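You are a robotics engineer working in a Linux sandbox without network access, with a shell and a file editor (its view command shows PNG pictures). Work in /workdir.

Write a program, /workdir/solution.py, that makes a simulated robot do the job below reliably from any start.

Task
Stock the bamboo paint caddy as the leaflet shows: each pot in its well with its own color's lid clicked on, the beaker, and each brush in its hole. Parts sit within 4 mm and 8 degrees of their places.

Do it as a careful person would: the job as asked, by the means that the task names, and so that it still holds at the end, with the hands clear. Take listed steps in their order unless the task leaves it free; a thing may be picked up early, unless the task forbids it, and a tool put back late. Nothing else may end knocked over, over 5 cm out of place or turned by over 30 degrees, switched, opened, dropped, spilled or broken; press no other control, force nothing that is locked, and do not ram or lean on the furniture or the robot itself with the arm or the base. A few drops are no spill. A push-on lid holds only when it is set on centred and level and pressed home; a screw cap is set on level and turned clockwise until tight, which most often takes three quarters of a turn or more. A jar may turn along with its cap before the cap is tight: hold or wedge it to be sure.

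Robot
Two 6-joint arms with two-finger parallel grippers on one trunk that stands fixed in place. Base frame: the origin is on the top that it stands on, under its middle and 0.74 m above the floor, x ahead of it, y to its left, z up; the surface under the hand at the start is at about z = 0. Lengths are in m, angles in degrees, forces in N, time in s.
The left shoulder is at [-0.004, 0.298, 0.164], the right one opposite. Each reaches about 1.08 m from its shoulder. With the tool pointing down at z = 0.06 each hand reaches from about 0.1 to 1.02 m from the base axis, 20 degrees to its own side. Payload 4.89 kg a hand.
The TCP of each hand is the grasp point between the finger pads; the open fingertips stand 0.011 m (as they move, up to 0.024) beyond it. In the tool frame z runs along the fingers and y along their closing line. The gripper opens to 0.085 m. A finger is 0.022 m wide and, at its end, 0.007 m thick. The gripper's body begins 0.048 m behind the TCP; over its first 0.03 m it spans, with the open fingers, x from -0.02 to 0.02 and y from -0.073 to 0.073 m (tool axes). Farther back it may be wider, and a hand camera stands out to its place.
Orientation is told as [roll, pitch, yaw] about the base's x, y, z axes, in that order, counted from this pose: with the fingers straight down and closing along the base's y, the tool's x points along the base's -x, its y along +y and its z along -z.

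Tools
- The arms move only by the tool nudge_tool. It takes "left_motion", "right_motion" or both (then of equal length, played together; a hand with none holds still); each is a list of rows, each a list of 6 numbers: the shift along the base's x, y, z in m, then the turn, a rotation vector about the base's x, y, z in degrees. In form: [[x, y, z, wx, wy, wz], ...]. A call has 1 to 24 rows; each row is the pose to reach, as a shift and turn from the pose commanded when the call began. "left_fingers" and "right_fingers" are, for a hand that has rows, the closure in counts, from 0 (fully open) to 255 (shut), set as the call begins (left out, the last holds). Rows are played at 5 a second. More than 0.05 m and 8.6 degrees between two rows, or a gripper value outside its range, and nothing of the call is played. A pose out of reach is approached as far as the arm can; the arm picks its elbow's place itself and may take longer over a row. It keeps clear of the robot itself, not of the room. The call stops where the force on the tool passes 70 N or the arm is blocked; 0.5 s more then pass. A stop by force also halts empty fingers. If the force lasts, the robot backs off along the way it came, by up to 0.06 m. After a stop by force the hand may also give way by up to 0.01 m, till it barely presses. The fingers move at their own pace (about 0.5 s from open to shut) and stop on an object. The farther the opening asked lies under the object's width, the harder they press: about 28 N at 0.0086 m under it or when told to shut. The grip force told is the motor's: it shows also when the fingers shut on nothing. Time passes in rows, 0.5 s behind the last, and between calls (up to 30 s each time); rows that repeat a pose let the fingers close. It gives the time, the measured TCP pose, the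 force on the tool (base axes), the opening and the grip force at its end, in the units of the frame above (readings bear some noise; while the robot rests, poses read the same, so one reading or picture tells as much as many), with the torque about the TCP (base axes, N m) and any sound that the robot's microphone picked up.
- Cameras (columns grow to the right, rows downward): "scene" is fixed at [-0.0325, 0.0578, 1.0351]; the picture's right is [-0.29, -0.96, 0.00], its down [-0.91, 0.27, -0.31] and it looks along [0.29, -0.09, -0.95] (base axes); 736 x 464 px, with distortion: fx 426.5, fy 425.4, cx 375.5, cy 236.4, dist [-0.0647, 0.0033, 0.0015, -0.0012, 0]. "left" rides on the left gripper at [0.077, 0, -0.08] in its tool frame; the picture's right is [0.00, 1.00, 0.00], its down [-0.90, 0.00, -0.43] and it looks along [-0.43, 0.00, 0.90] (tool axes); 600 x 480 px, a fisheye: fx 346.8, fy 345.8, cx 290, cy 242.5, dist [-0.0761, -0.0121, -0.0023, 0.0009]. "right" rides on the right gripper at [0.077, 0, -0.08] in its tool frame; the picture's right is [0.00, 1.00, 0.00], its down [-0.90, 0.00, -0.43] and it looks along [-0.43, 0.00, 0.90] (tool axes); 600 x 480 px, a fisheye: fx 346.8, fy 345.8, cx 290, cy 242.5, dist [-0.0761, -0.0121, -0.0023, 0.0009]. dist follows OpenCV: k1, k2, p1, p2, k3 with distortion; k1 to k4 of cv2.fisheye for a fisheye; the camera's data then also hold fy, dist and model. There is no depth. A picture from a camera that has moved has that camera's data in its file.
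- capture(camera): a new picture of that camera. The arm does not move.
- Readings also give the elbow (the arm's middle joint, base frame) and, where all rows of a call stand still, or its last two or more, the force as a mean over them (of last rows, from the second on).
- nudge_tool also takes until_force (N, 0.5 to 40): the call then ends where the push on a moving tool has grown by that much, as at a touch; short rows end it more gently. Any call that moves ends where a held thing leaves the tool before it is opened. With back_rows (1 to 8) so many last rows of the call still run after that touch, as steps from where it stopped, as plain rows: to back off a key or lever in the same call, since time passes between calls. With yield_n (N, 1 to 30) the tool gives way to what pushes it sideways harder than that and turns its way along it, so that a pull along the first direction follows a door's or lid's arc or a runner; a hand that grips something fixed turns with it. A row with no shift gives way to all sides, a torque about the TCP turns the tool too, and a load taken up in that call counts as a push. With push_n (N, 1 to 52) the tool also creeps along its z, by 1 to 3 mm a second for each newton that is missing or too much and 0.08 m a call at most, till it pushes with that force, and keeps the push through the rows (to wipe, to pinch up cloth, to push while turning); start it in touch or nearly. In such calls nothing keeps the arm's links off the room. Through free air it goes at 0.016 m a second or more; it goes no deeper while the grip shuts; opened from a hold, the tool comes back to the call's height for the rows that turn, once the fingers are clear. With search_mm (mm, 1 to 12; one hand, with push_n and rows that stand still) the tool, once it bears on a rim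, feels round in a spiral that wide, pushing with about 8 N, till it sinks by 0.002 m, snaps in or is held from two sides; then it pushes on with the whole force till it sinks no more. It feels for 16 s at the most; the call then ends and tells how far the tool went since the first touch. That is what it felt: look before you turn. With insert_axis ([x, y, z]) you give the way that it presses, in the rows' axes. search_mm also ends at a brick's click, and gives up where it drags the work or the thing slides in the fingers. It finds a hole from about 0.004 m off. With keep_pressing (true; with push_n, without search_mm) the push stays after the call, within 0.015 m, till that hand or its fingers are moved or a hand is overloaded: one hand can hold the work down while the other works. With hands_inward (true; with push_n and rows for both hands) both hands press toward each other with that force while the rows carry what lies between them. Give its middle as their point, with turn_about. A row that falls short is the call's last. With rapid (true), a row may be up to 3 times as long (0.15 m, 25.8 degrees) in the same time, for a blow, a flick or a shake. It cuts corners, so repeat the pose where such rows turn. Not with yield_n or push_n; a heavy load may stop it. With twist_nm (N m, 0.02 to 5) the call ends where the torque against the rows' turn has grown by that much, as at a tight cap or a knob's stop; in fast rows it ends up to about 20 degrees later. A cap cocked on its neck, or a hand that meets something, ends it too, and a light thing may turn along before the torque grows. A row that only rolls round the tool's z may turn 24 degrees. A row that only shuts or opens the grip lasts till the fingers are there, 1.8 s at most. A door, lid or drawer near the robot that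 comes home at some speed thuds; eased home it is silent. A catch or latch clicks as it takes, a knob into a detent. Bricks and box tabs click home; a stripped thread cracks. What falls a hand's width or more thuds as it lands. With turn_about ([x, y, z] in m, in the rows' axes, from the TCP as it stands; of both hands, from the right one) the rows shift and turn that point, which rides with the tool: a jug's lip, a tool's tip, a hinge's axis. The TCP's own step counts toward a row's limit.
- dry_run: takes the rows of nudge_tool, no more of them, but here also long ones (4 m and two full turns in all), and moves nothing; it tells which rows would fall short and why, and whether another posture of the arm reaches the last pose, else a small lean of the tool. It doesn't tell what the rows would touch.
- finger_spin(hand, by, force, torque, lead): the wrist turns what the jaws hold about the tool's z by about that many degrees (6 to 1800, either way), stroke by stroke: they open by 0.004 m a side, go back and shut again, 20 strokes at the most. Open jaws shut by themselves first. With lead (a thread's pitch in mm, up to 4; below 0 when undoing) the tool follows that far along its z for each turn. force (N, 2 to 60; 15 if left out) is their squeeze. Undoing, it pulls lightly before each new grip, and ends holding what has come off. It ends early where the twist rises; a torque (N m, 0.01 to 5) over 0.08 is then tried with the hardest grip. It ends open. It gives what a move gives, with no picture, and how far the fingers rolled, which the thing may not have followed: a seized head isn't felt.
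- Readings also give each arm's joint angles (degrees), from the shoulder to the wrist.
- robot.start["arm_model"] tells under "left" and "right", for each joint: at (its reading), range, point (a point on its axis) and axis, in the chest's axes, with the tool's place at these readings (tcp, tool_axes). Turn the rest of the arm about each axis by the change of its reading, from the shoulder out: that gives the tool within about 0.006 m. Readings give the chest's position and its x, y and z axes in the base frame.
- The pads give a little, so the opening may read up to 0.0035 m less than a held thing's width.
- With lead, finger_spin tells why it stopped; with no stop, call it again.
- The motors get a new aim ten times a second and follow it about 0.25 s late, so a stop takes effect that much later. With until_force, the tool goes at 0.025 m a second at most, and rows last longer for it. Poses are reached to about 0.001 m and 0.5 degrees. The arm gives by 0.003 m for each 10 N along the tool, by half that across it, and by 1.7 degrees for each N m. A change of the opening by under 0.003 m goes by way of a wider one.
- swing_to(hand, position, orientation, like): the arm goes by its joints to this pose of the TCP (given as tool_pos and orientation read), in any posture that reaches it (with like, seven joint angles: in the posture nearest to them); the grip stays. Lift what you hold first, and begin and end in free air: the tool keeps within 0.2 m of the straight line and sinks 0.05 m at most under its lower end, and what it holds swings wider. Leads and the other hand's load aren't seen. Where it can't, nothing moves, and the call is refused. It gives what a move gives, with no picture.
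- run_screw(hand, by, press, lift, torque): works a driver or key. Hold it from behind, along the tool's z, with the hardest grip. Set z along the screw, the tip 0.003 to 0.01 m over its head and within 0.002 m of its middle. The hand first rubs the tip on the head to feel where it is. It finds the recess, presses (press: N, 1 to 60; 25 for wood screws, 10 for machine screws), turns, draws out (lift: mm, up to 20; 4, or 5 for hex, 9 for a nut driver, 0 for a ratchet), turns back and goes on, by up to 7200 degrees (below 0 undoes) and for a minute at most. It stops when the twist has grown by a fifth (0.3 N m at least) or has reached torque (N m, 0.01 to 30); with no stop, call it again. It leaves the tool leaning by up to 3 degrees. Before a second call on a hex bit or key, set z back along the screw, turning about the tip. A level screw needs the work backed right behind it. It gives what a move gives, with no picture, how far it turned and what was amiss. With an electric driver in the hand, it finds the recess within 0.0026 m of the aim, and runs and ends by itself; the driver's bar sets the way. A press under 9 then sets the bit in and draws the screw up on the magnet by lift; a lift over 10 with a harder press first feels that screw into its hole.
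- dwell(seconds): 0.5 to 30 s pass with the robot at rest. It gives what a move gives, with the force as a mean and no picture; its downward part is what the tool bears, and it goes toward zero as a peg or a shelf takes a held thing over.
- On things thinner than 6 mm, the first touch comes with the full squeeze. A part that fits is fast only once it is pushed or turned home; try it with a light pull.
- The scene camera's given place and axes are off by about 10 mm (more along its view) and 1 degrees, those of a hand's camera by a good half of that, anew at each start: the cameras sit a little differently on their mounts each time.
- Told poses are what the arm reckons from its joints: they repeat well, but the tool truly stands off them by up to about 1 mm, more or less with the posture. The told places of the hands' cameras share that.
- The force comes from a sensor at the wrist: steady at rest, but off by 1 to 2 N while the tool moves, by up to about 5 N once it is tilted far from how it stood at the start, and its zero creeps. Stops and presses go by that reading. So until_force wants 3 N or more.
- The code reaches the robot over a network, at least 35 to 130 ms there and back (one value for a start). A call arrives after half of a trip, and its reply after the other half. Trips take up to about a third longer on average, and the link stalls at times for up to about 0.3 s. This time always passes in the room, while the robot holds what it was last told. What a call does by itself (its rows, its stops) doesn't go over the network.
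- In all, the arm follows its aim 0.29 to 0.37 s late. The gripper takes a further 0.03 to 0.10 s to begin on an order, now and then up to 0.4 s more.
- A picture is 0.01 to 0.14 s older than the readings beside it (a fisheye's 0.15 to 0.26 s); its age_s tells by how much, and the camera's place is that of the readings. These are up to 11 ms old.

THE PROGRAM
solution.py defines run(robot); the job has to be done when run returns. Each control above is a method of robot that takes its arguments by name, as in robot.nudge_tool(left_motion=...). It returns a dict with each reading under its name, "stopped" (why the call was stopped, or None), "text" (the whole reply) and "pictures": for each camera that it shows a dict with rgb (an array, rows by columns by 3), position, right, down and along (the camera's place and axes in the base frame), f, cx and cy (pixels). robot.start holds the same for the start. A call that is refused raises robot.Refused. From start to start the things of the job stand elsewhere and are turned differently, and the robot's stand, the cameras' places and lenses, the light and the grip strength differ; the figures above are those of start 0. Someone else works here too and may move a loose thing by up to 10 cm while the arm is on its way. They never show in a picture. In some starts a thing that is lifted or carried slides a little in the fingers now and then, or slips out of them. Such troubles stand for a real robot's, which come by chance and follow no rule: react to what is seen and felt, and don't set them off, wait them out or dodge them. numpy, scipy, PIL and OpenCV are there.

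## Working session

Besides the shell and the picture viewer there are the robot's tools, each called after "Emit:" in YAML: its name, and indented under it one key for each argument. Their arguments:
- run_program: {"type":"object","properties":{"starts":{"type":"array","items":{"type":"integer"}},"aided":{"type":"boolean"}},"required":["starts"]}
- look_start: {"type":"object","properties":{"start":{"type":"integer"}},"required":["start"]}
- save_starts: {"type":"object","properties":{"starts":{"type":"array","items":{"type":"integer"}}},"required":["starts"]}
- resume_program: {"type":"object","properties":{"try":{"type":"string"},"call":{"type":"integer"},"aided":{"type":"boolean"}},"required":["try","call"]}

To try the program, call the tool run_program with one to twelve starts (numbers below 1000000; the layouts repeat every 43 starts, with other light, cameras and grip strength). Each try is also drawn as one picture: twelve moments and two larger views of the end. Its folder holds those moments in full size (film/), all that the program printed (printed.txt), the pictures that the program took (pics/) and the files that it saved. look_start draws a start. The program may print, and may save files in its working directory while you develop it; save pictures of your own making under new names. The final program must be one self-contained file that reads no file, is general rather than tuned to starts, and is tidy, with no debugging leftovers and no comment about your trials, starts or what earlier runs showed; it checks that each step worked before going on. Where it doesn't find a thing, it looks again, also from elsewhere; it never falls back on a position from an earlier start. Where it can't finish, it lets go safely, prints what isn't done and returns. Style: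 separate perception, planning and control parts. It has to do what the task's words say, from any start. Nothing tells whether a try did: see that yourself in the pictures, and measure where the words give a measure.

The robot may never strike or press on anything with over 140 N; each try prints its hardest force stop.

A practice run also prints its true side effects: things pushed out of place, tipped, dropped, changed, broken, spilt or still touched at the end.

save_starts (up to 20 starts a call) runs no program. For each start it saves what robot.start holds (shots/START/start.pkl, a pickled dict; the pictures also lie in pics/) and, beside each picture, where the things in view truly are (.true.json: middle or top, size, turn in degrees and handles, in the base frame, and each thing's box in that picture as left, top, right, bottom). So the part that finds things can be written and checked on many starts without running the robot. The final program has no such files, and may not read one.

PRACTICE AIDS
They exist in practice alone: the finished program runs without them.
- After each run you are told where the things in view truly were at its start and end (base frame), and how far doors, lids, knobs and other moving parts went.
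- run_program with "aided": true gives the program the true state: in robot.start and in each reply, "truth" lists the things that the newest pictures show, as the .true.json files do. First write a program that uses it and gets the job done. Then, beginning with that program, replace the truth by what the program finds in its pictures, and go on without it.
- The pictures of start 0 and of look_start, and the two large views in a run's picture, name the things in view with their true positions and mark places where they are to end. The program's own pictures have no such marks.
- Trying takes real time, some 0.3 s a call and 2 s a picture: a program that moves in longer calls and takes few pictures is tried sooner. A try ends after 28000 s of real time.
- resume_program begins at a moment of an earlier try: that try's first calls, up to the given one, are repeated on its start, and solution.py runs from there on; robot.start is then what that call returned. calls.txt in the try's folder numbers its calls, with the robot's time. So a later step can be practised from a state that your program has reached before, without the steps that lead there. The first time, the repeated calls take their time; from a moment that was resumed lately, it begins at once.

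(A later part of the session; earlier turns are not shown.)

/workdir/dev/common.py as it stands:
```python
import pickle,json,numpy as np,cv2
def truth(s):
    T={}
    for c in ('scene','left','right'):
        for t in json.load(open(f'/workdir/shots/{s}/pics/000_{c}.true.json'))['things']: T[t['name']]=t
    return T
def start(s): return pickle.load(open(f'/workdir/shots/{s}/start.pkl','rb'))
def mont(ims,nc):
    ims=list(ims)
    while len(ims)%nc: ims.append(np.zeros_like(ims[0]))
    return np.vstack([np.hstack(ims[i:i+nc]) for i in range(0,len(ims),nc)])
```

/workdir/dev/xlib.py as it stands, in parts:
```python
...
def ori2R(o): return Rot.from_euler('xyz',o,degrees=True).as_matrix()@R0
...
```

View /workdir/runs/005_start0/film.png

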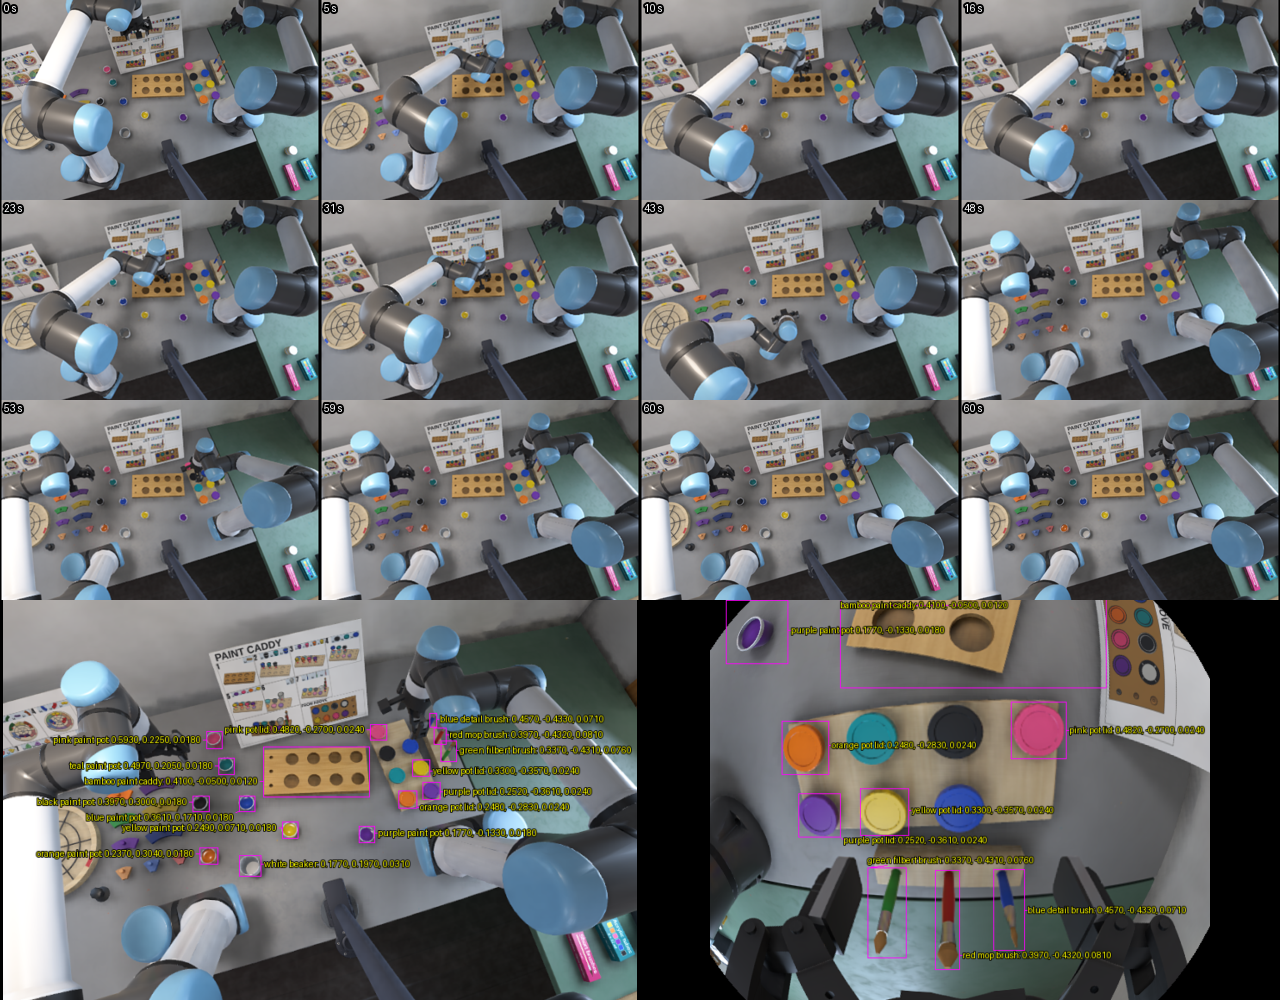

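```bash
cd /workdir/dev && python3 - <<'E'
from common import *
import glob
fs=sorted(glob.glob('../runs/005_start0/snap_*.pkl'))
S=[pickle.load(open(f,'rb')) for f in fs]
def im(i): return S[i]['pictures'][S[i]['hand']]['rgb'][:,:,::-1].copy()
cv2.imwrite('v1.png',mont([cv2.resize(im(i)[::-1,::-1],None,fx=1.5,fy=1.5,interpolation=cv2.INTER_CUBIC) for i in (1,2,3,4)],2))
cv2.imwrite('v2.png',mont([im(i) for i in (5,12,13,16,17,18,19,20,21)],3))
cv2.imwrite('v3.png',mont([im(i) for i in (22,23,24)],3))
E
```

```text
(no output)
```

View /workdir/dev/v1.png

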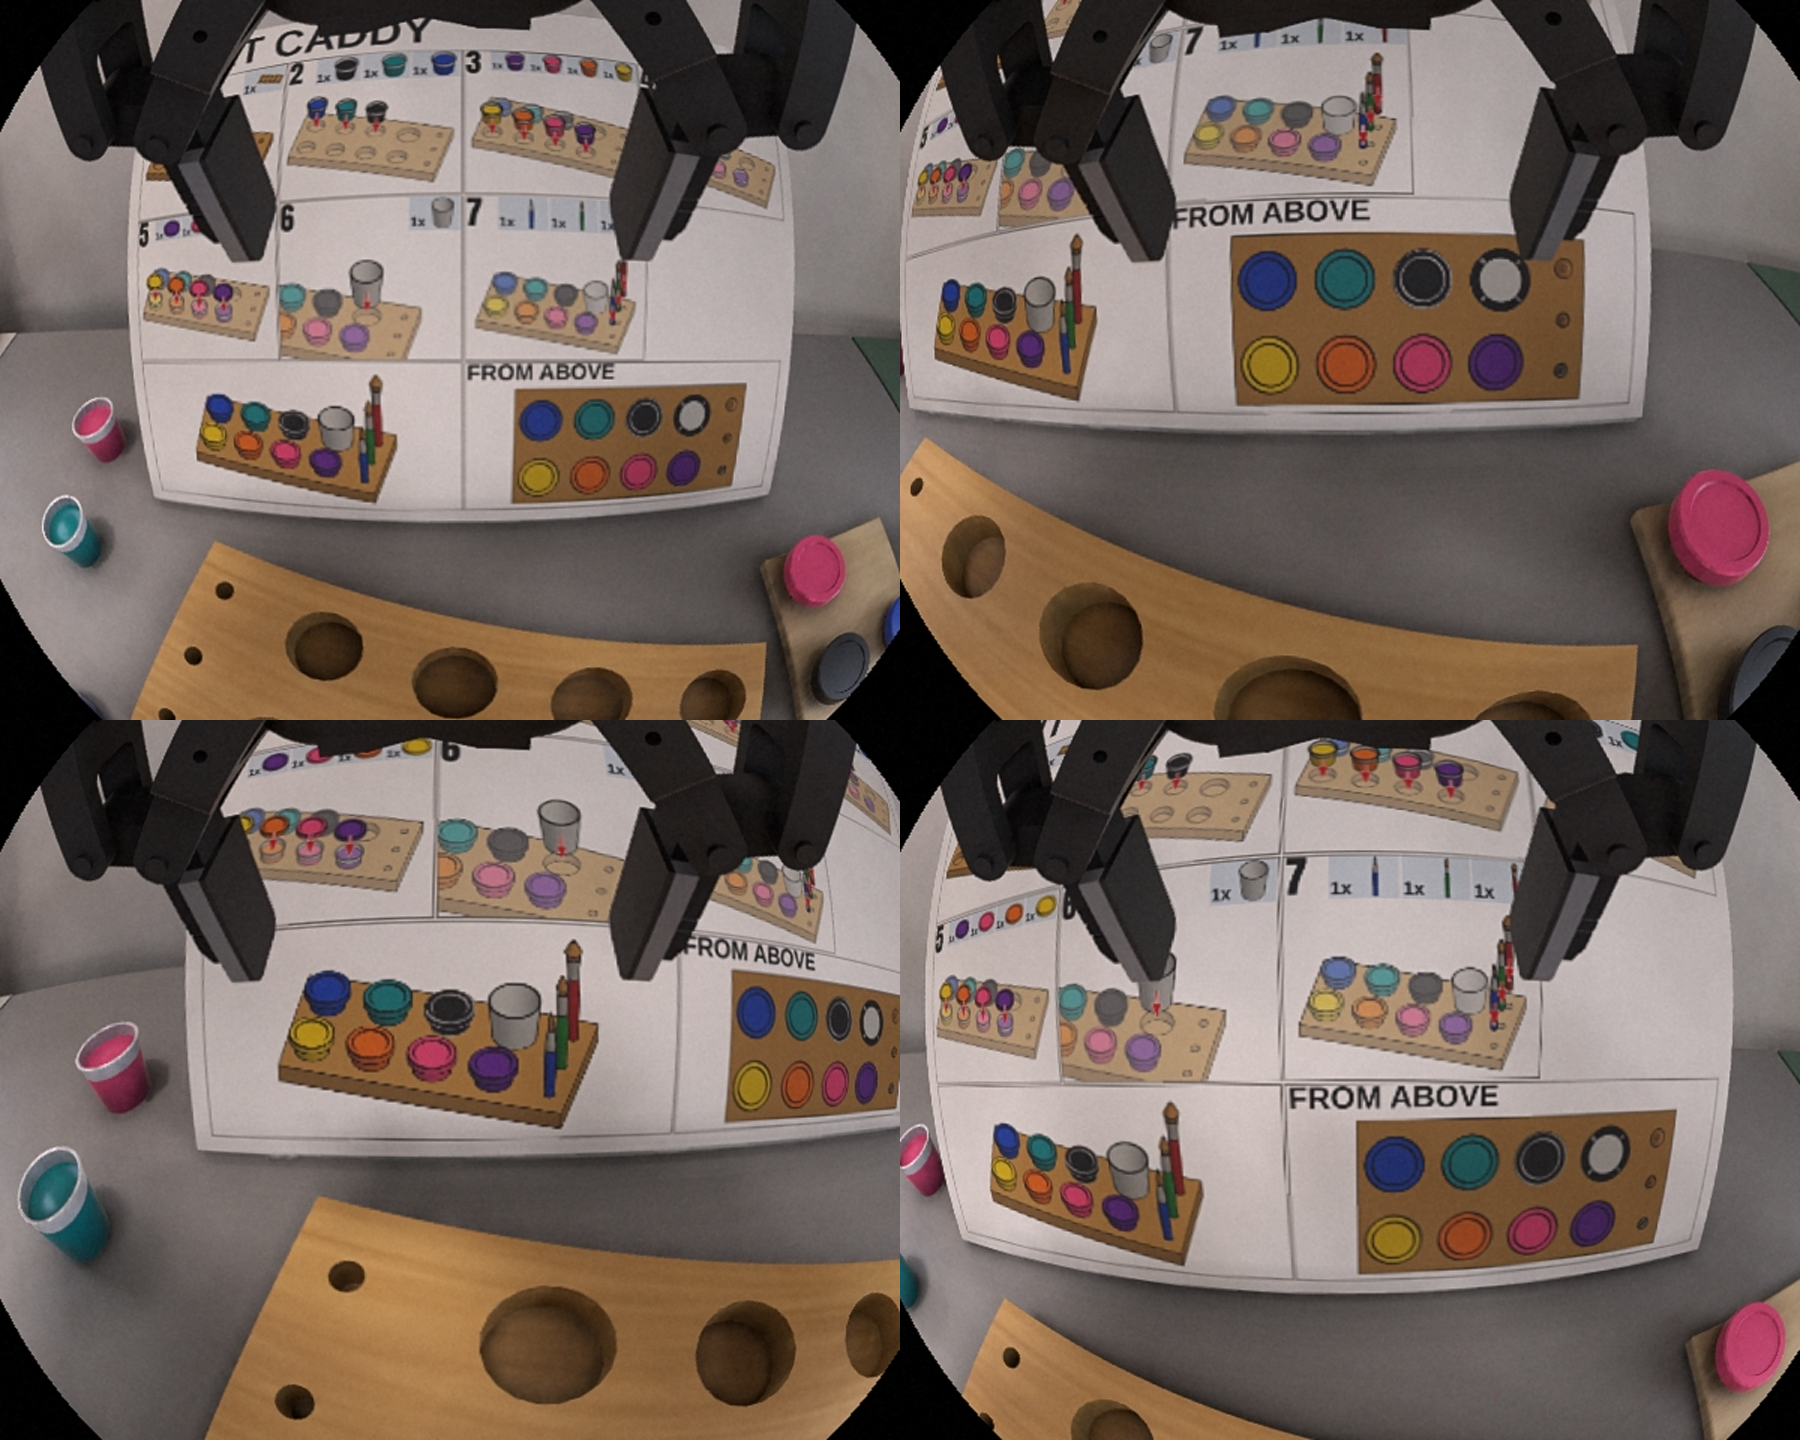

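View /workdir/dev/v2.png

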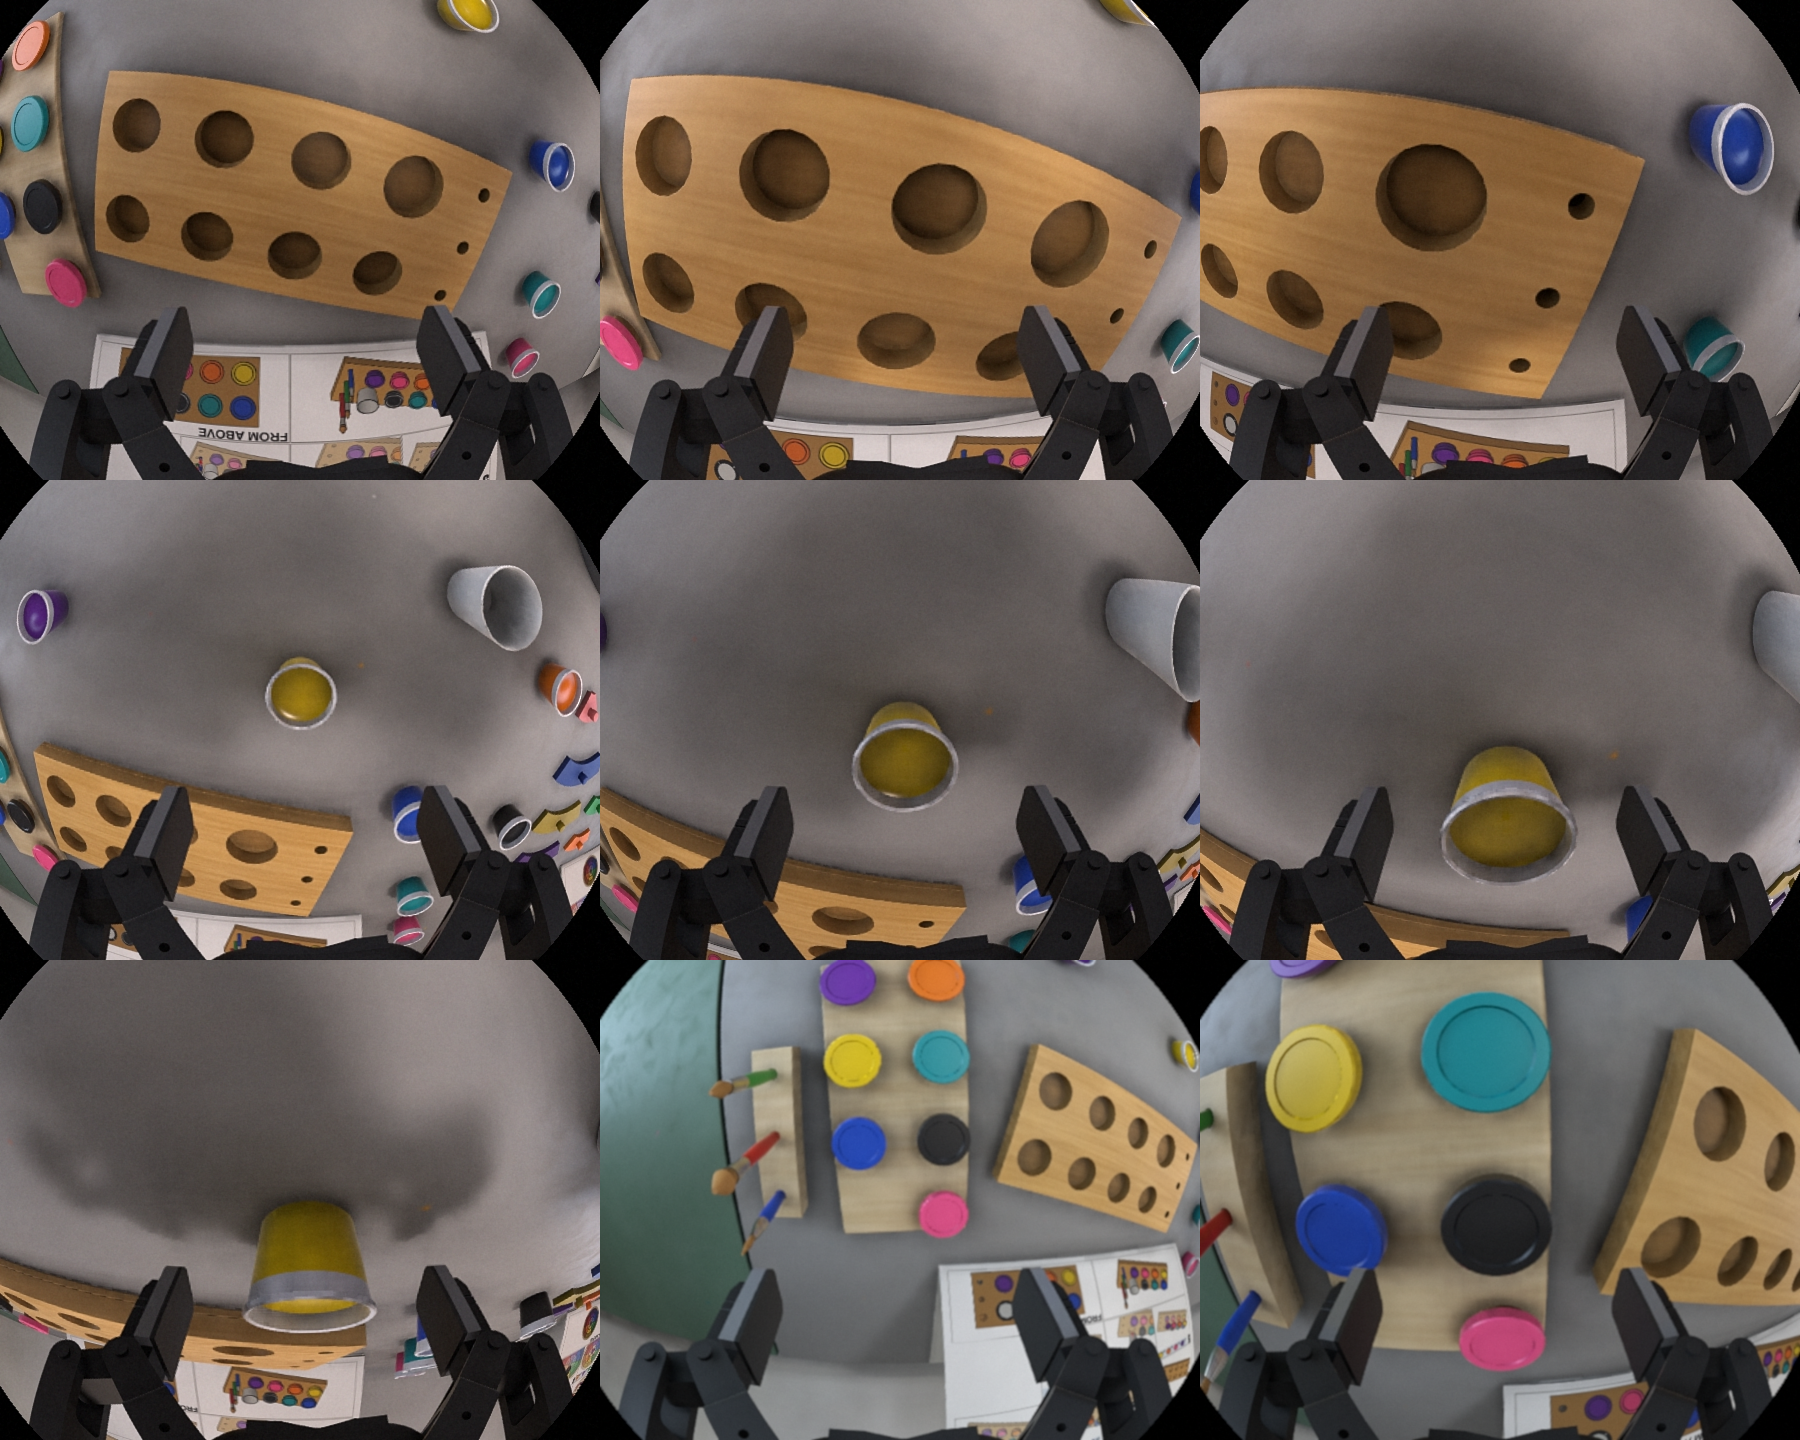

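View /workdir/dev/v3.png

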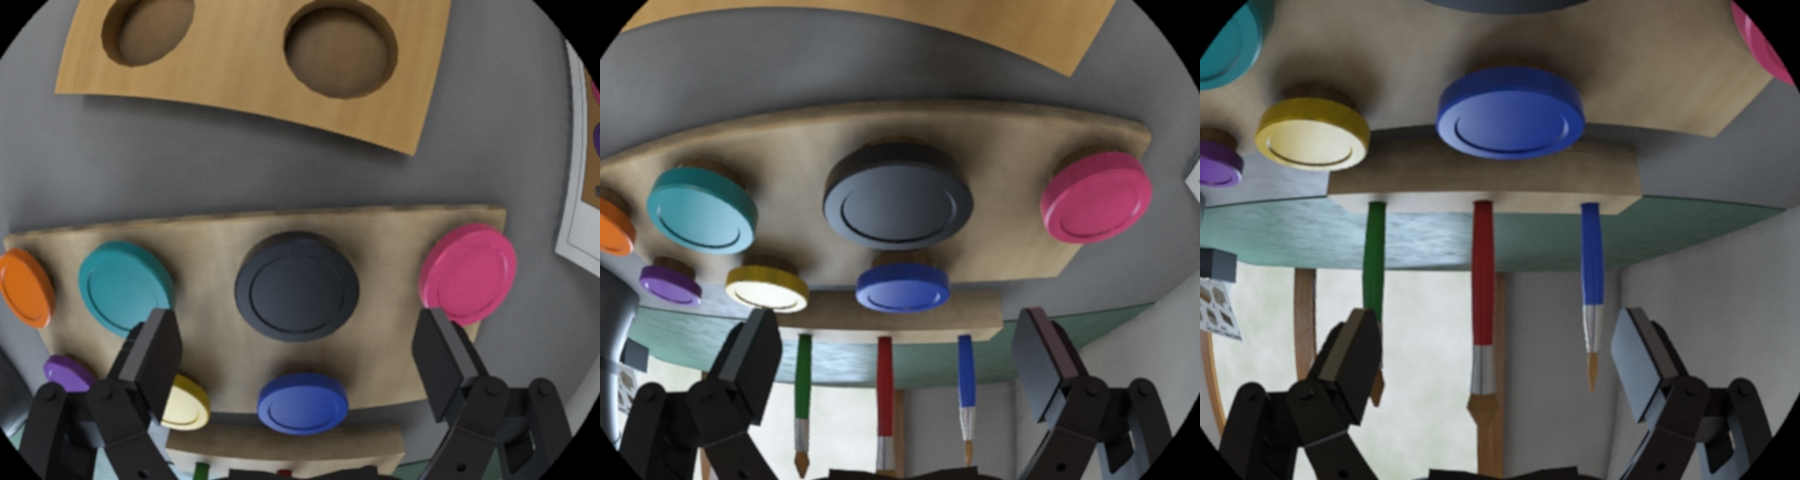

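```bash
cd /workdir/dev && cat > fit1.py <<'E'
from common import *
from xlib import *
import glob
from scipy.optimize import least_squares
from scipy.ndimage import map_coordinates
np.set_printoptions(precision=4,suppress=True,linewidth=200)
fs=sorted(glob.glob('../runs/005_start0/snap_*.pkl'))
S=[pickle.load(open(f,'rb')) for f in fs]
for s in [dict(start(0),hand='left')]+S[:25:3]+[dict(start(k),hand='left') for k in (1,2,3)]:
    h=s['hand'];p=s['pictures'][h];R=ori2R(s[h+'_orientation']);t=np.array(s[h+'_tool_pos'])
    print(h,R.T@(p['position']-t),R.T@p['right'],R.T@p['along'],p['age_s'],p['f'],p['cx'])
def proj(p,C,Rc,X,dk=np.zeros(6)):
    Y=(X-C)@Rc
    r=np.hypot(Y[:,0],Y[:,1]); th=np.arctan2(r,Y[:,2]); k=p['dist']+np.r_[dk[4:6],0,0]
    td=th*(1+k[0]*th**2+k[1]*th**4+k[2]*th**6+k[3]*th**8)
    return np.c_[(p['f']+dk[0])*td*Y[:,0]/r+p['cx']+dk[2],(p['fy']+dk[1])*td*Y[:,1]/r+p['cy']+dk[3]]
s=S[5];p=s['pictures']['left']
a=np.radians(77);u=np.array([np.cos(a),np.sin(a),0]);v=np.array([-np.sin(a),np.cos(a),0])
U,V=np.meshgrid(np.arange(-.18,.18,.00025),np.arange(.1,-.1,-.00025))
X=np.array([.41,-.05,.024])+U.reshape(-1,1)*u+V.reshape(-1,1)*v
px=proj(p,p['position'],np.c_[p['right'],p['down'],p['along']],X).astype(np.float32)
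o=cv2.remap(p['rgb'][:,:,::-1].copy(),px[:,0].reshape(U.shape),px[:,1].reshape(U.shape),cv2.INTER_CUBIC)
cv2.imwrite('v1.png',cv2.resize(o,None,fx=.5,fy=.5))
E
python3 fit1.py
```

```text
left [ 0.0762 -0.0006 -0.0817] [-0.0016  1.     -0.0014] [-0.4314  0.0005  0.9021] 0.186 346.8 290.0Traceback (most recent call last):
  File "/workdir/dev/fit1.py", line 10, in <module>
    h=s['hand'];p=s['pictures'][h];R=ori2R(s[h+'_orientation']);t=np.array(s[h+'_tool_pos'])
                                           ~^^^^^^^^^^^^^^^^^^
KeyError: 'left_orientation'
```

View /workdir/dev/v1.png

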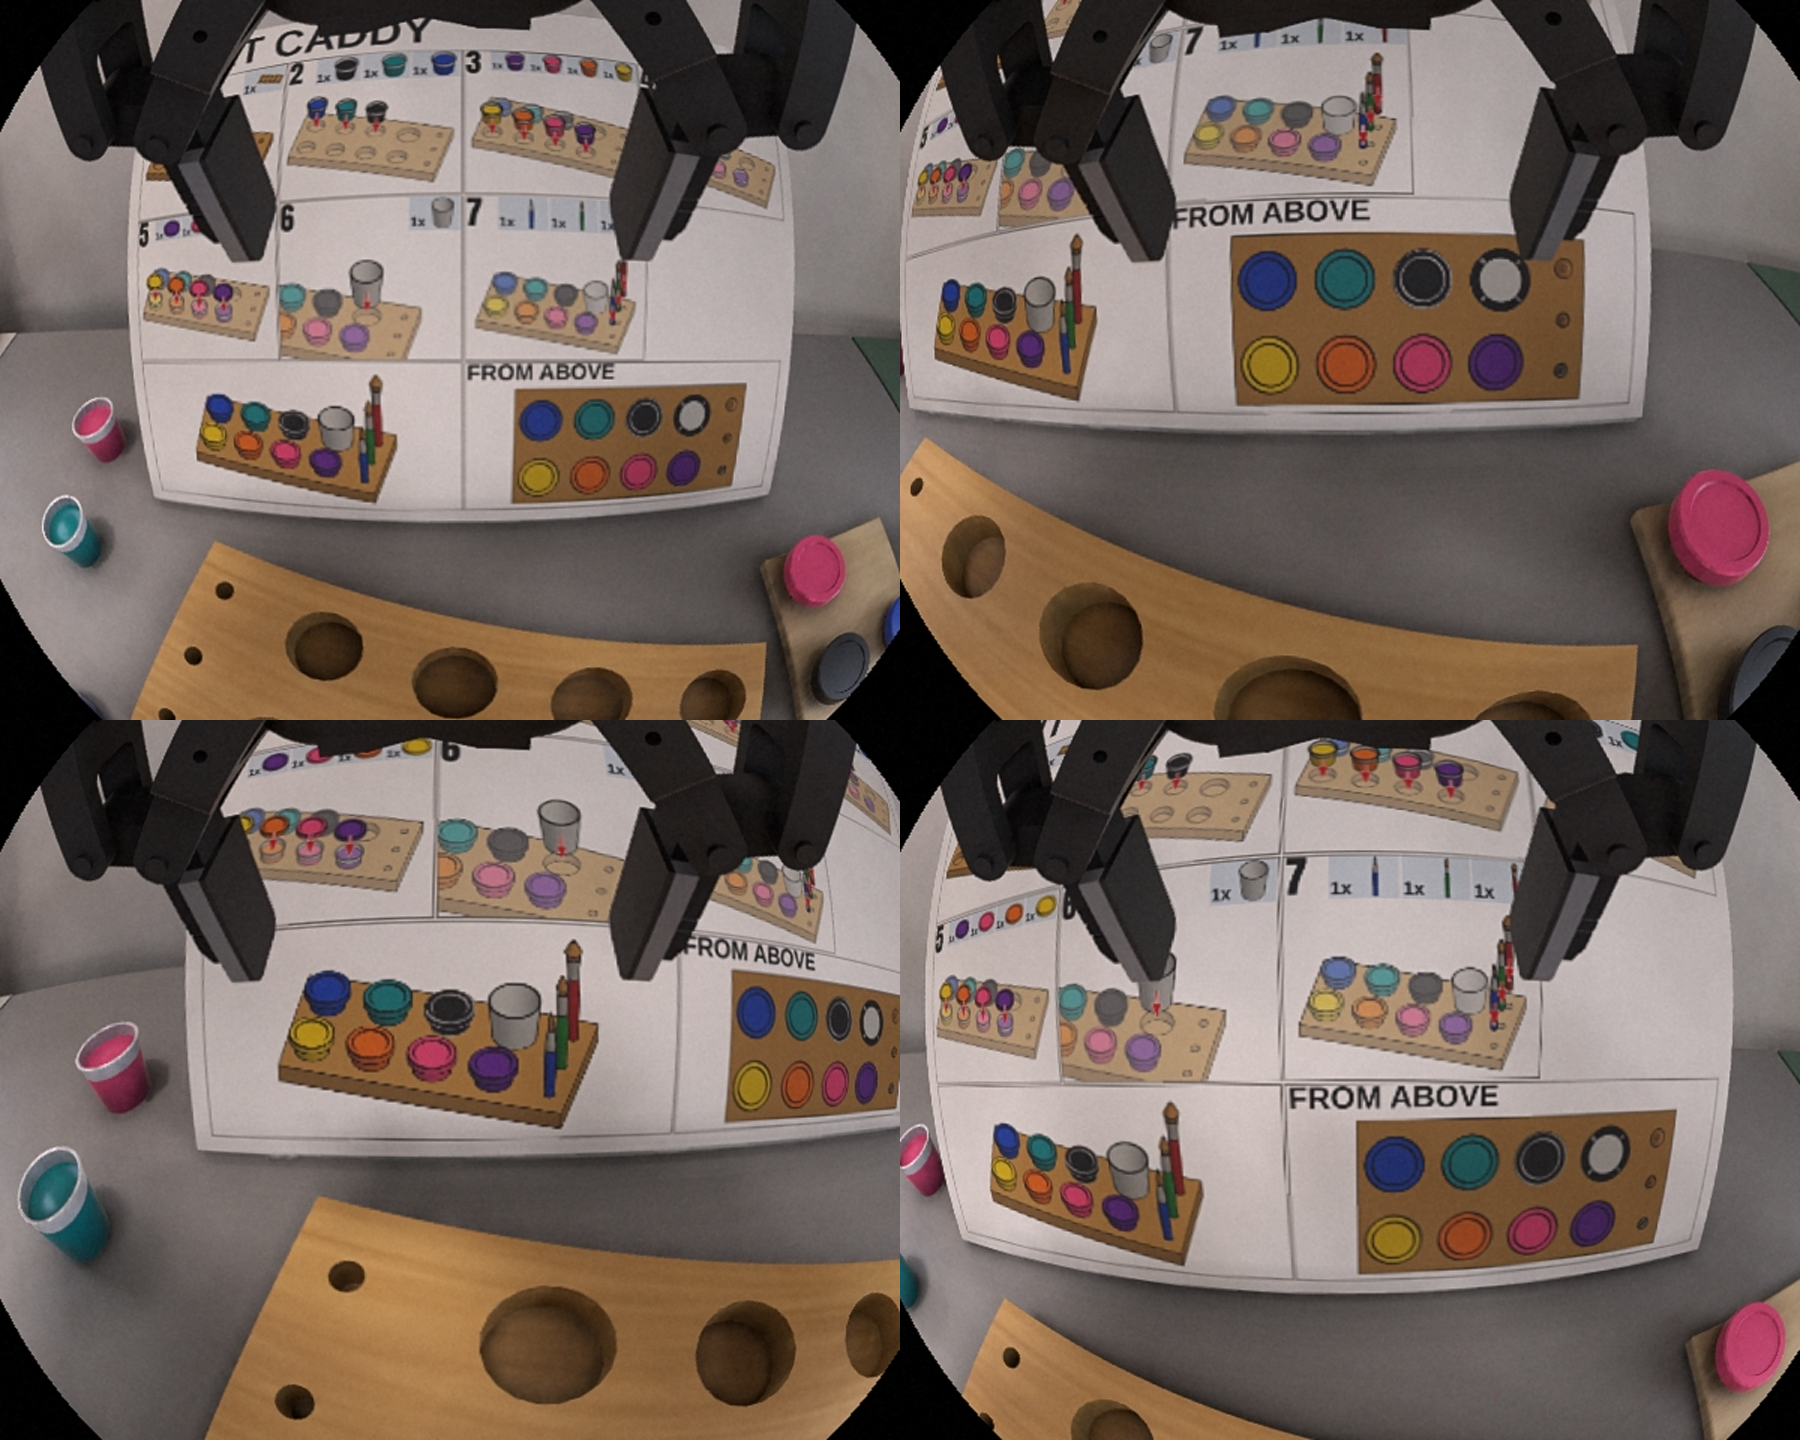

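```bash
cd /workdir/dev && python3 - <<'E'
s=open('fit1.py').read()
s=s.replace("[dict(start(0),hand='left')]+S[:25:3]+[dict(start(k),hand='left') for k in (1,2,3)]","[dict(start(k),hand=h) for h in ('left','right') for k in (0,1,2,3,5,43)]").replace("'v1.png'","'rect.png'")
s+="""
for i in (0,5,6,9,12,16,20,21): print(i,S[i]['pictures'][S[i]['hand']]['position'],S[i]['pictures'][S[i]['hand']]['along'],S[i]['pictures'][S[i]['hand']]['right'],S[i]['text'])
"""
open('fit1.py','w').write(s)
E
python3 fit1.py
```

```text
left [ 0.0762 -0.0006 -0.0817] [-0.0016  1.     -0.0014] [-0.4314  0.0005  0.9021] 0.186 346.8 290.0
left [ 0.0779 -0.0002 -0.0814] [-0.001   1.      0.0014] [-0.4295 -0.0016  0.9031] 0.17 346.8 290.0
left [ 0.076  -0.0005 -0.0811] [-0.001   1.     -0.0002] [-0.4294 -0.0003  0.9032] 0.184 346.8 290.0
left [ 0.0767 -0.0007 -0.0817] [-0.0023  1.      0.0001] [-0.4297 -0.001   0.903 ] 0.156 346.8 290.0
left [ 0.0732 -0.0006 -0.0743] [-0.001   1.      0.0011] [-0.4298 -0.0014  0.9029] 0.221 346.8 290.0
left [ 0.0759 -0.0004 -0.0809] [0.0015 1.     0.0011] [-0.4303 -0.0003  0.9027] 0.222 346.8 290.0
right [ 0.0772  0.0001 -0.08  ] [-0.0009  1.     -0.002 ] [-0.4324  0.0014  0.9017] 0.174 346.8 290.0
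right [ 0.077   0.     -0.0802] [-0.0002  1.      0.0011] [-0.4298 -0.0011  0.9029] 0.21 346.8 290.0
right [ 0.0769  0.0003 -0.08  ] [-0.0007  1.     -0.0003] [-0.4305  0.      0.9026] 0.234 346.8 290.0
right [ 0.077  -0.     -0.0803] [-0.0013  1.     -0.0006] [-0.4299  0.0001  0.9029] 0.254 346.8 290.0
right [ 0.0766  0.     -0.0802] [-0.0005  1.      0.0011] [-0.4294 -0.0013  0.9031] 0.241 346.8 290.0
right [ 0.0772 -0.0001 -0.0799] [0.0015 1.     0.0006] [-0.43    0.0001  0.9028] 0.213 346.8 290.0
0 [ 0.3733 -0.0011  0.3914] [ 0.4328  0.0011 -0.9015] [0.0001 1.     0.0012] taken
5 [ 0.334  -0.0507  0.2418] [ 0.4318 -0.0004 -0.9019] [ 0.0003  1.     -0.0003] taken
6 [ 0.3566 -0.1055  0.2415] [ 0.3047  0.3045 -0.9025] [-0.7073  0.7069 -0.0002] taken
9 [0.3559 0.0033 0.2017] [ 0.3096 -0.3035 -0.9011] [0.7066 0.7077 0.0044] taken
12 [ 0.3335 -0.0512  0.1516] [ 0.4306  0.0026 -0.9025] [0.0023 1.     0.004 ] taken
16 [0.1726 0.0706 0.2313] [ 0.4353 -0.0013 -0.9002] [ 0.003  1.    -0.   ] taken
20 [ 0.3224 -0.3201  0.3303] [ 0.4331  0.0002 -0.9014] [0.0012 1.     0.0008] taken
21 [ 0.3266 -0.2745  0.1602] [ 0.4312  0.0007 -0.9022] [0.0012 1.     0.0014] taken
```

View /workdir/dev/rect.png

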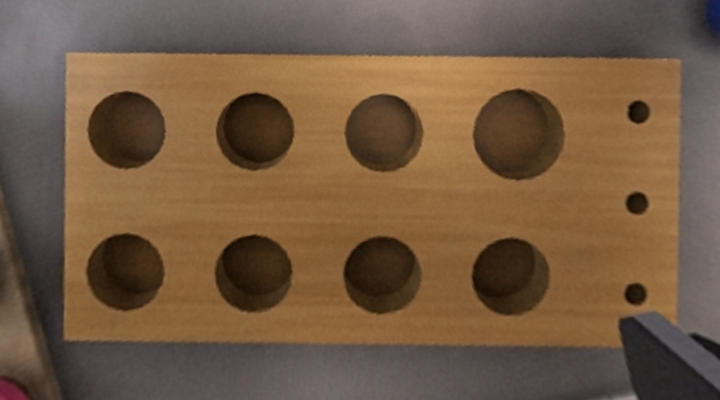

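```bash
cd /workdir/dev && python3 - <<'E'
from common import *
from xlib import *
np.set_printoptions(precision=1,suppress=True,linewidth=200)
for h in ('left','right'):
  A=[]
  for k in list(range(46))+[86,87]:
    s=start(k);p=s['pictures'][h];R=ori2R(s[h+'_orientation']);t=np.array(s[h+'_tool_pos'])
    A.append(np.r_[1000*(R.T@(p['position']-t)-[.077,0,-.08]),p['f'],p['cx'],p['cy']])
  A=np.array(A); print(h,A.mean(0),A.std(0),A.min(0),A.max(0))
  if h=='left': print(A[:,:3].T)
ims=[]
for k in range(0,24):
    s=start(k)
    ims.append(cv2.resize(s['pictures']['left' if k%2 else 'right']['rgb'][:,:,::-1],(300,240),interpolation=cv2.INTER_AREA))
cv2.imwrite('hands.png',mont(ims,6))
E
```

```text
left [ -0.2  -0.   -1.  346.8 290.  242.5] [0.8 0.6 1.  0.  0.  0. ] [ -3.8  -1.1  -1.7 346.8 290.  242.5] [  0.9   1.1   5.7 346.8 290.  242.5]
[[-0.8  0.9 -1.  -0.3 -0.9 -3.8  0.1 -1.3 -1.2 -0.1  0.7 -0.1  0.3 -0.5 -0.8 -0.3 -0.9  0.5 -0.5 -0.3 -0.9 -0.3  0.3 -0.4  0.3  0.9  0.4  0.3 -0.5 -0.1  0.3 -0.1 -0.9  0.8  0.4 -0.6  0.7 -1.1 -0.1
   0.3 -0.9  0.5  0.3 -1.1 -0.8  0.6  0.8  0.6]
 [-0.6 -0.2 -0.5 -0.7  0.1 -0.6  0.6  0.4 -0.1  1.1  0.4 -0.8 -0.7 -0.8  0.2 -0.4 -0.5 -0.8 -0.5  0.4 -0.2  0.7  0.9 -1.1  1.   0.2  0.8  0.6  0.4  0.5  0.4 -0.9 -0.6  0.8 -1.  -0.5 -0.3  0.3  1.
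  -0.3 -0.9 -1.   1.  -0.4  0.1  0.5 -0.5  0.5]
 [-1.7 -1.4 -1.1 -1.7 -1.3  5.7 -1.  -1.2 -1.4 -0.8 -1.6 -1.3 -1.2 -1.2 -1.3 -1.  -0.9 -1.2 -1.1 -1.  -1.4 -1.3 -1.5 -1.3 -1.5 -1.3 -1.5 -1.6 -0.8 -1.  -0.8 -1.  -1.  -1.3 -1.4 -1.  -1.1 -0.8 -1.
  -1.  -1.4 -1.3 -1.1 -0.9 -1.  -0.7 -1.5 -1. ]]
right [ -0.   -0.   -0.1 346.8 290.  242.5] [0.2 0.2 0.2 0.  0.  0. ] [ -0.4  -0.4  -0.4 346.8 290.  242.5] [  0.6   0.3   0.3 346.8 290.  242.5]
```

```bash
cd /workdir/dev && cat > fit2.py <<'E'
from common import *
from xlib import *
import glob
from scipy.optimize import least_squares
from scipy.ndimage import map_coordinates
np.set_printoptions(precision=2,suppress=True,linewidth=200)
fs=sorted(glob.glob('../runs/005_start0/snap_*.pkl'))
P=[pickle.load(open(f,'rb'))['pictures']['left'] for f in fs[5:16]]
def proj(p,C,Rc,X,dk=np.zeros(6)):
    Y=(X-C)@Rc
    r=np.hypot(Y[:,0],Y[:,1]); th=np.arctan2(r,Y[:,2]); k=p['dist']+np.r_[dk[4:6],0,0]
    td=th*(1+k[0]*th**2+k[1]*th**4+k[2]*th**6+k[3]*th**8)
    return np.c_[(p['f']+dk[0])*td*Y[:,0]/r+p['cx']+dk[2],(p['fy']+dk[1])*td*Y[:,1]/r+p['cy']+dk[3]]
a=np.radians(77);u=np.array([np.cos(a),np.sin(a),0]);v=np.array([-np.sin(a),np.cos(a),0]);O=np.array([.41,-.05,.024])
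G=np.array([[x,y,19.5] for y in (36,-36) for x in (-124.5,-59.5,5.5,70.5)]+[[134,y,5.5] for y in (46,0,-46)]);G[3,2]=23
ang=np.linspace(0,2*np.pi,48,endpoint=False);cs=np.c_[np.cos(ang),np.sin(ang)]
t=np.linspace(-.97,.97,60);o=np.ones(60)
RP=np.vstack([np.c_[155*t,73*o],np.c_[155*t,-73*o],np.c_[155*o,73*t],np.c_[-155*o,73*t]]);RN=np.repeat([[0,1],[0,-1],[1,0],[-1,0]],60,0)
def model(G):
    q=np.vstack([(G[:,None,:2]+G[:,None,2:]*cs).reshape(-1,2),RP])/1000
    n=np.vstack([np.tile(cs,(11,1)),RN])
    return O+q[:,:1]*u+q[:,1:]*v, n[:,:1]*u+n[:,1:]*v
def cam(p,d):
    R=np.c_[p['right'],p['down'],p['along']]; R=Rot.from_matrix(R).as_matrix()
    return p['position']+R@d[:3]/1000,R@Rot.from_rotvec(d[3:],degrees=True).as_matrix()
D=np.zeros((len(P),6));dk=np.zeros(6)
for it,rng in enumerate([16,12,8,5,3,2,2,2,2,2]):
    obs=[]
    X,N=model(G)
    for p,d in zip(P,D):
        C,R=cam(p,d);px=proj(p,C,R,X,dk);tn=proj(p,C,R,X+1e-4*np.cross([0,0,1],N),dk)-px;n=np.c_[tn[:,1],-tn[:,0]];n/=np.linalg.norm(n,axis=1)[:,None]
        n*=np.sign(((proj(p,C,R,X+1e-4*N,dk)-px)*n).sum(1))[:,None]
        f=cv2.GaussianBlur(p['rgb'].astype(np.float32),(0,0),.7)
        s=np.arange(-rng,rng+.01,.25);Q=px[:,None]+s[None,:,None]*n[:,None]
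        A=map_coordinates(f[...,0],[Q[...,1],Q[...,0]],order=3);B=map_coordinates(f[...,2]-f[...,0],[Q[...,1],Q[...,0]],order=3)
        A[528:]=B[528:]
        g=np.gradient(A,axis=1)*4;k=g.argmax(1);ok=(g.max(1)>3)&(k>0)&(k<len(s)-1)&(px[:,1]<295)&(px[:,1]>5)&(px[:,0]>5)&(px[:,0]<595)&(np.hypot(px[:,0]-290,px[:,1]-242)<325)
        ok[528:]&=((C-X)*N).sum(1)[528:]<0
        obs.append((ok,(px+s[k][:,None]*n)[ok],n[ok]))
    fg=it>=4;fk=it>=8
    def un(x):
        return x[:66].reshape(-1,6),(x[66:99].reshape(-1,3) if fg else G),(x[99:] if fk else dk)
    def res(x):
        D_,G_,k_=un(x);X,_=model(G_)
        return np.concatenate([((proj(p,*cam(p,d),X[ok],k_)-q)*n).sum(1) for p,d,(ok,q,n) in zip(P,D_,obs)])
    r=least_squares(res,np.r_[D.ravel(),G.ravel() if fg else [],dk if fk else []],loss='cauchy',f_scale=max(.4,rng/6),max_nfev=15)
    D,G,dk=un(r.x)
    print(it,len(r.fun),np.median(abs(r.fun)))
    if it in (7,9): print(D);print(G.T);print(dk[:4],dk[4:]*100)
E
time python3 fit2.py
```

```text
0 5386 0.8117430581248682
1 5644 0.5512760861514812
2 5653 0.5038132489564517
3 5581 0.45992216432769084
4 5365 0.11129662255127937
5 5651 0.04153342209276584
6 5650 0.012085292595007513
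7 5651 0.009233737408140309
[[-5.67 -2.08 -3.02 -0.3   0.11 -0.66]
 [-5.39 -0.74 -2.85 -0.    0.2  -0.64]
 [-5.52 -0.46 -2.45 -0.16  0.27 -0.64]
 [-6.39  0.07 -2.21 -0.23  0.26 -0.63]
 [-6.39 -1.96 -3.28 -0.14  0.04 -0.63]
 [-7.22 -1.4  -3.3  -0.18  0.06 -0.61]
 [-7.31 -0.62 -2.81 -0.21  0.02 -0.59]
 [-5.78 -1.53 -2.87  0.05  0.1  -0.7 ]
 [-5.43 -2.35 -3.55 -0.01 -0.11 -0.72]
 [-4.12 -1.44 -2.09 -0.09 -0.11 -0.6 ]
 [-6.34 -1.17 -3.12  0.1   0.09 -0.6 ]]
[[-124.02  -59.05    5.96   73.95 -124.03  -59.04    5.96   70.98  134.06  134.01  134.06]
 [  34.03   34.02   34.     34.05  -37.92  -37.95  -37.95  -38.     46.03    0.03  -46.03]
 [  19.6    19.59   19.62   22.99   19.58   19.58   19.59   19.61    5.69    5.63    5.66]]
[0. 0. 0. 0.] [0. 0.]
8 5649 0.043704732505511754
9 5651 0.013301424927326146
[[-5.68 -2.23 -3.74 -0.31  0.25 -0.65]
 [-5.32 -1.07 -3.54 -0.06  0.32 -0.63]
 [-5.52 -0.47 -3.12 -0.15  0.39 -0.62]
 [-6.45  0.18 -2.91 -0.18  0.39 -0.61]
 [-6.26 -2.08 -3.9  -0.14  0.14 -0.62]
 [-7.19 -1.56 -3.86 -0.19  0.18 -0.57]
 [-7.28 -1.14 -3.4  -0.33  0.13 -0.59]
 [-5.82 -1.77 -3.31 -0.02  0.26 -0.7 ]
 [-5.48 -2.55 -3.93 -0.07  0.05 -0.7 ]
 [-4.07 -1.42 -2.94 -0.06  0.01 -0.6 ]
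 [-6.53 -1.25 -3.7   0.12  0.27 -0.58]]
[[-124.01  -59.      6.01   73.99 -123.99  -59.      6.     71.01  134.08  134.02  134.06]
 [  34.03   34.04   34.01   34.03  -37.92  -37.93  -37.95  -38.01   46.      0.    -46.06]
 [  19.61   19.6    19.62   22.99   19.58   19.58   19.59   19.59    5.69    5.62    5.65]]
[ 1.14  1.07  0.75 -0.18] [-0.27  0.07]
real	0m12.637s
user	0m21.525s
sys	0m0.120s
```

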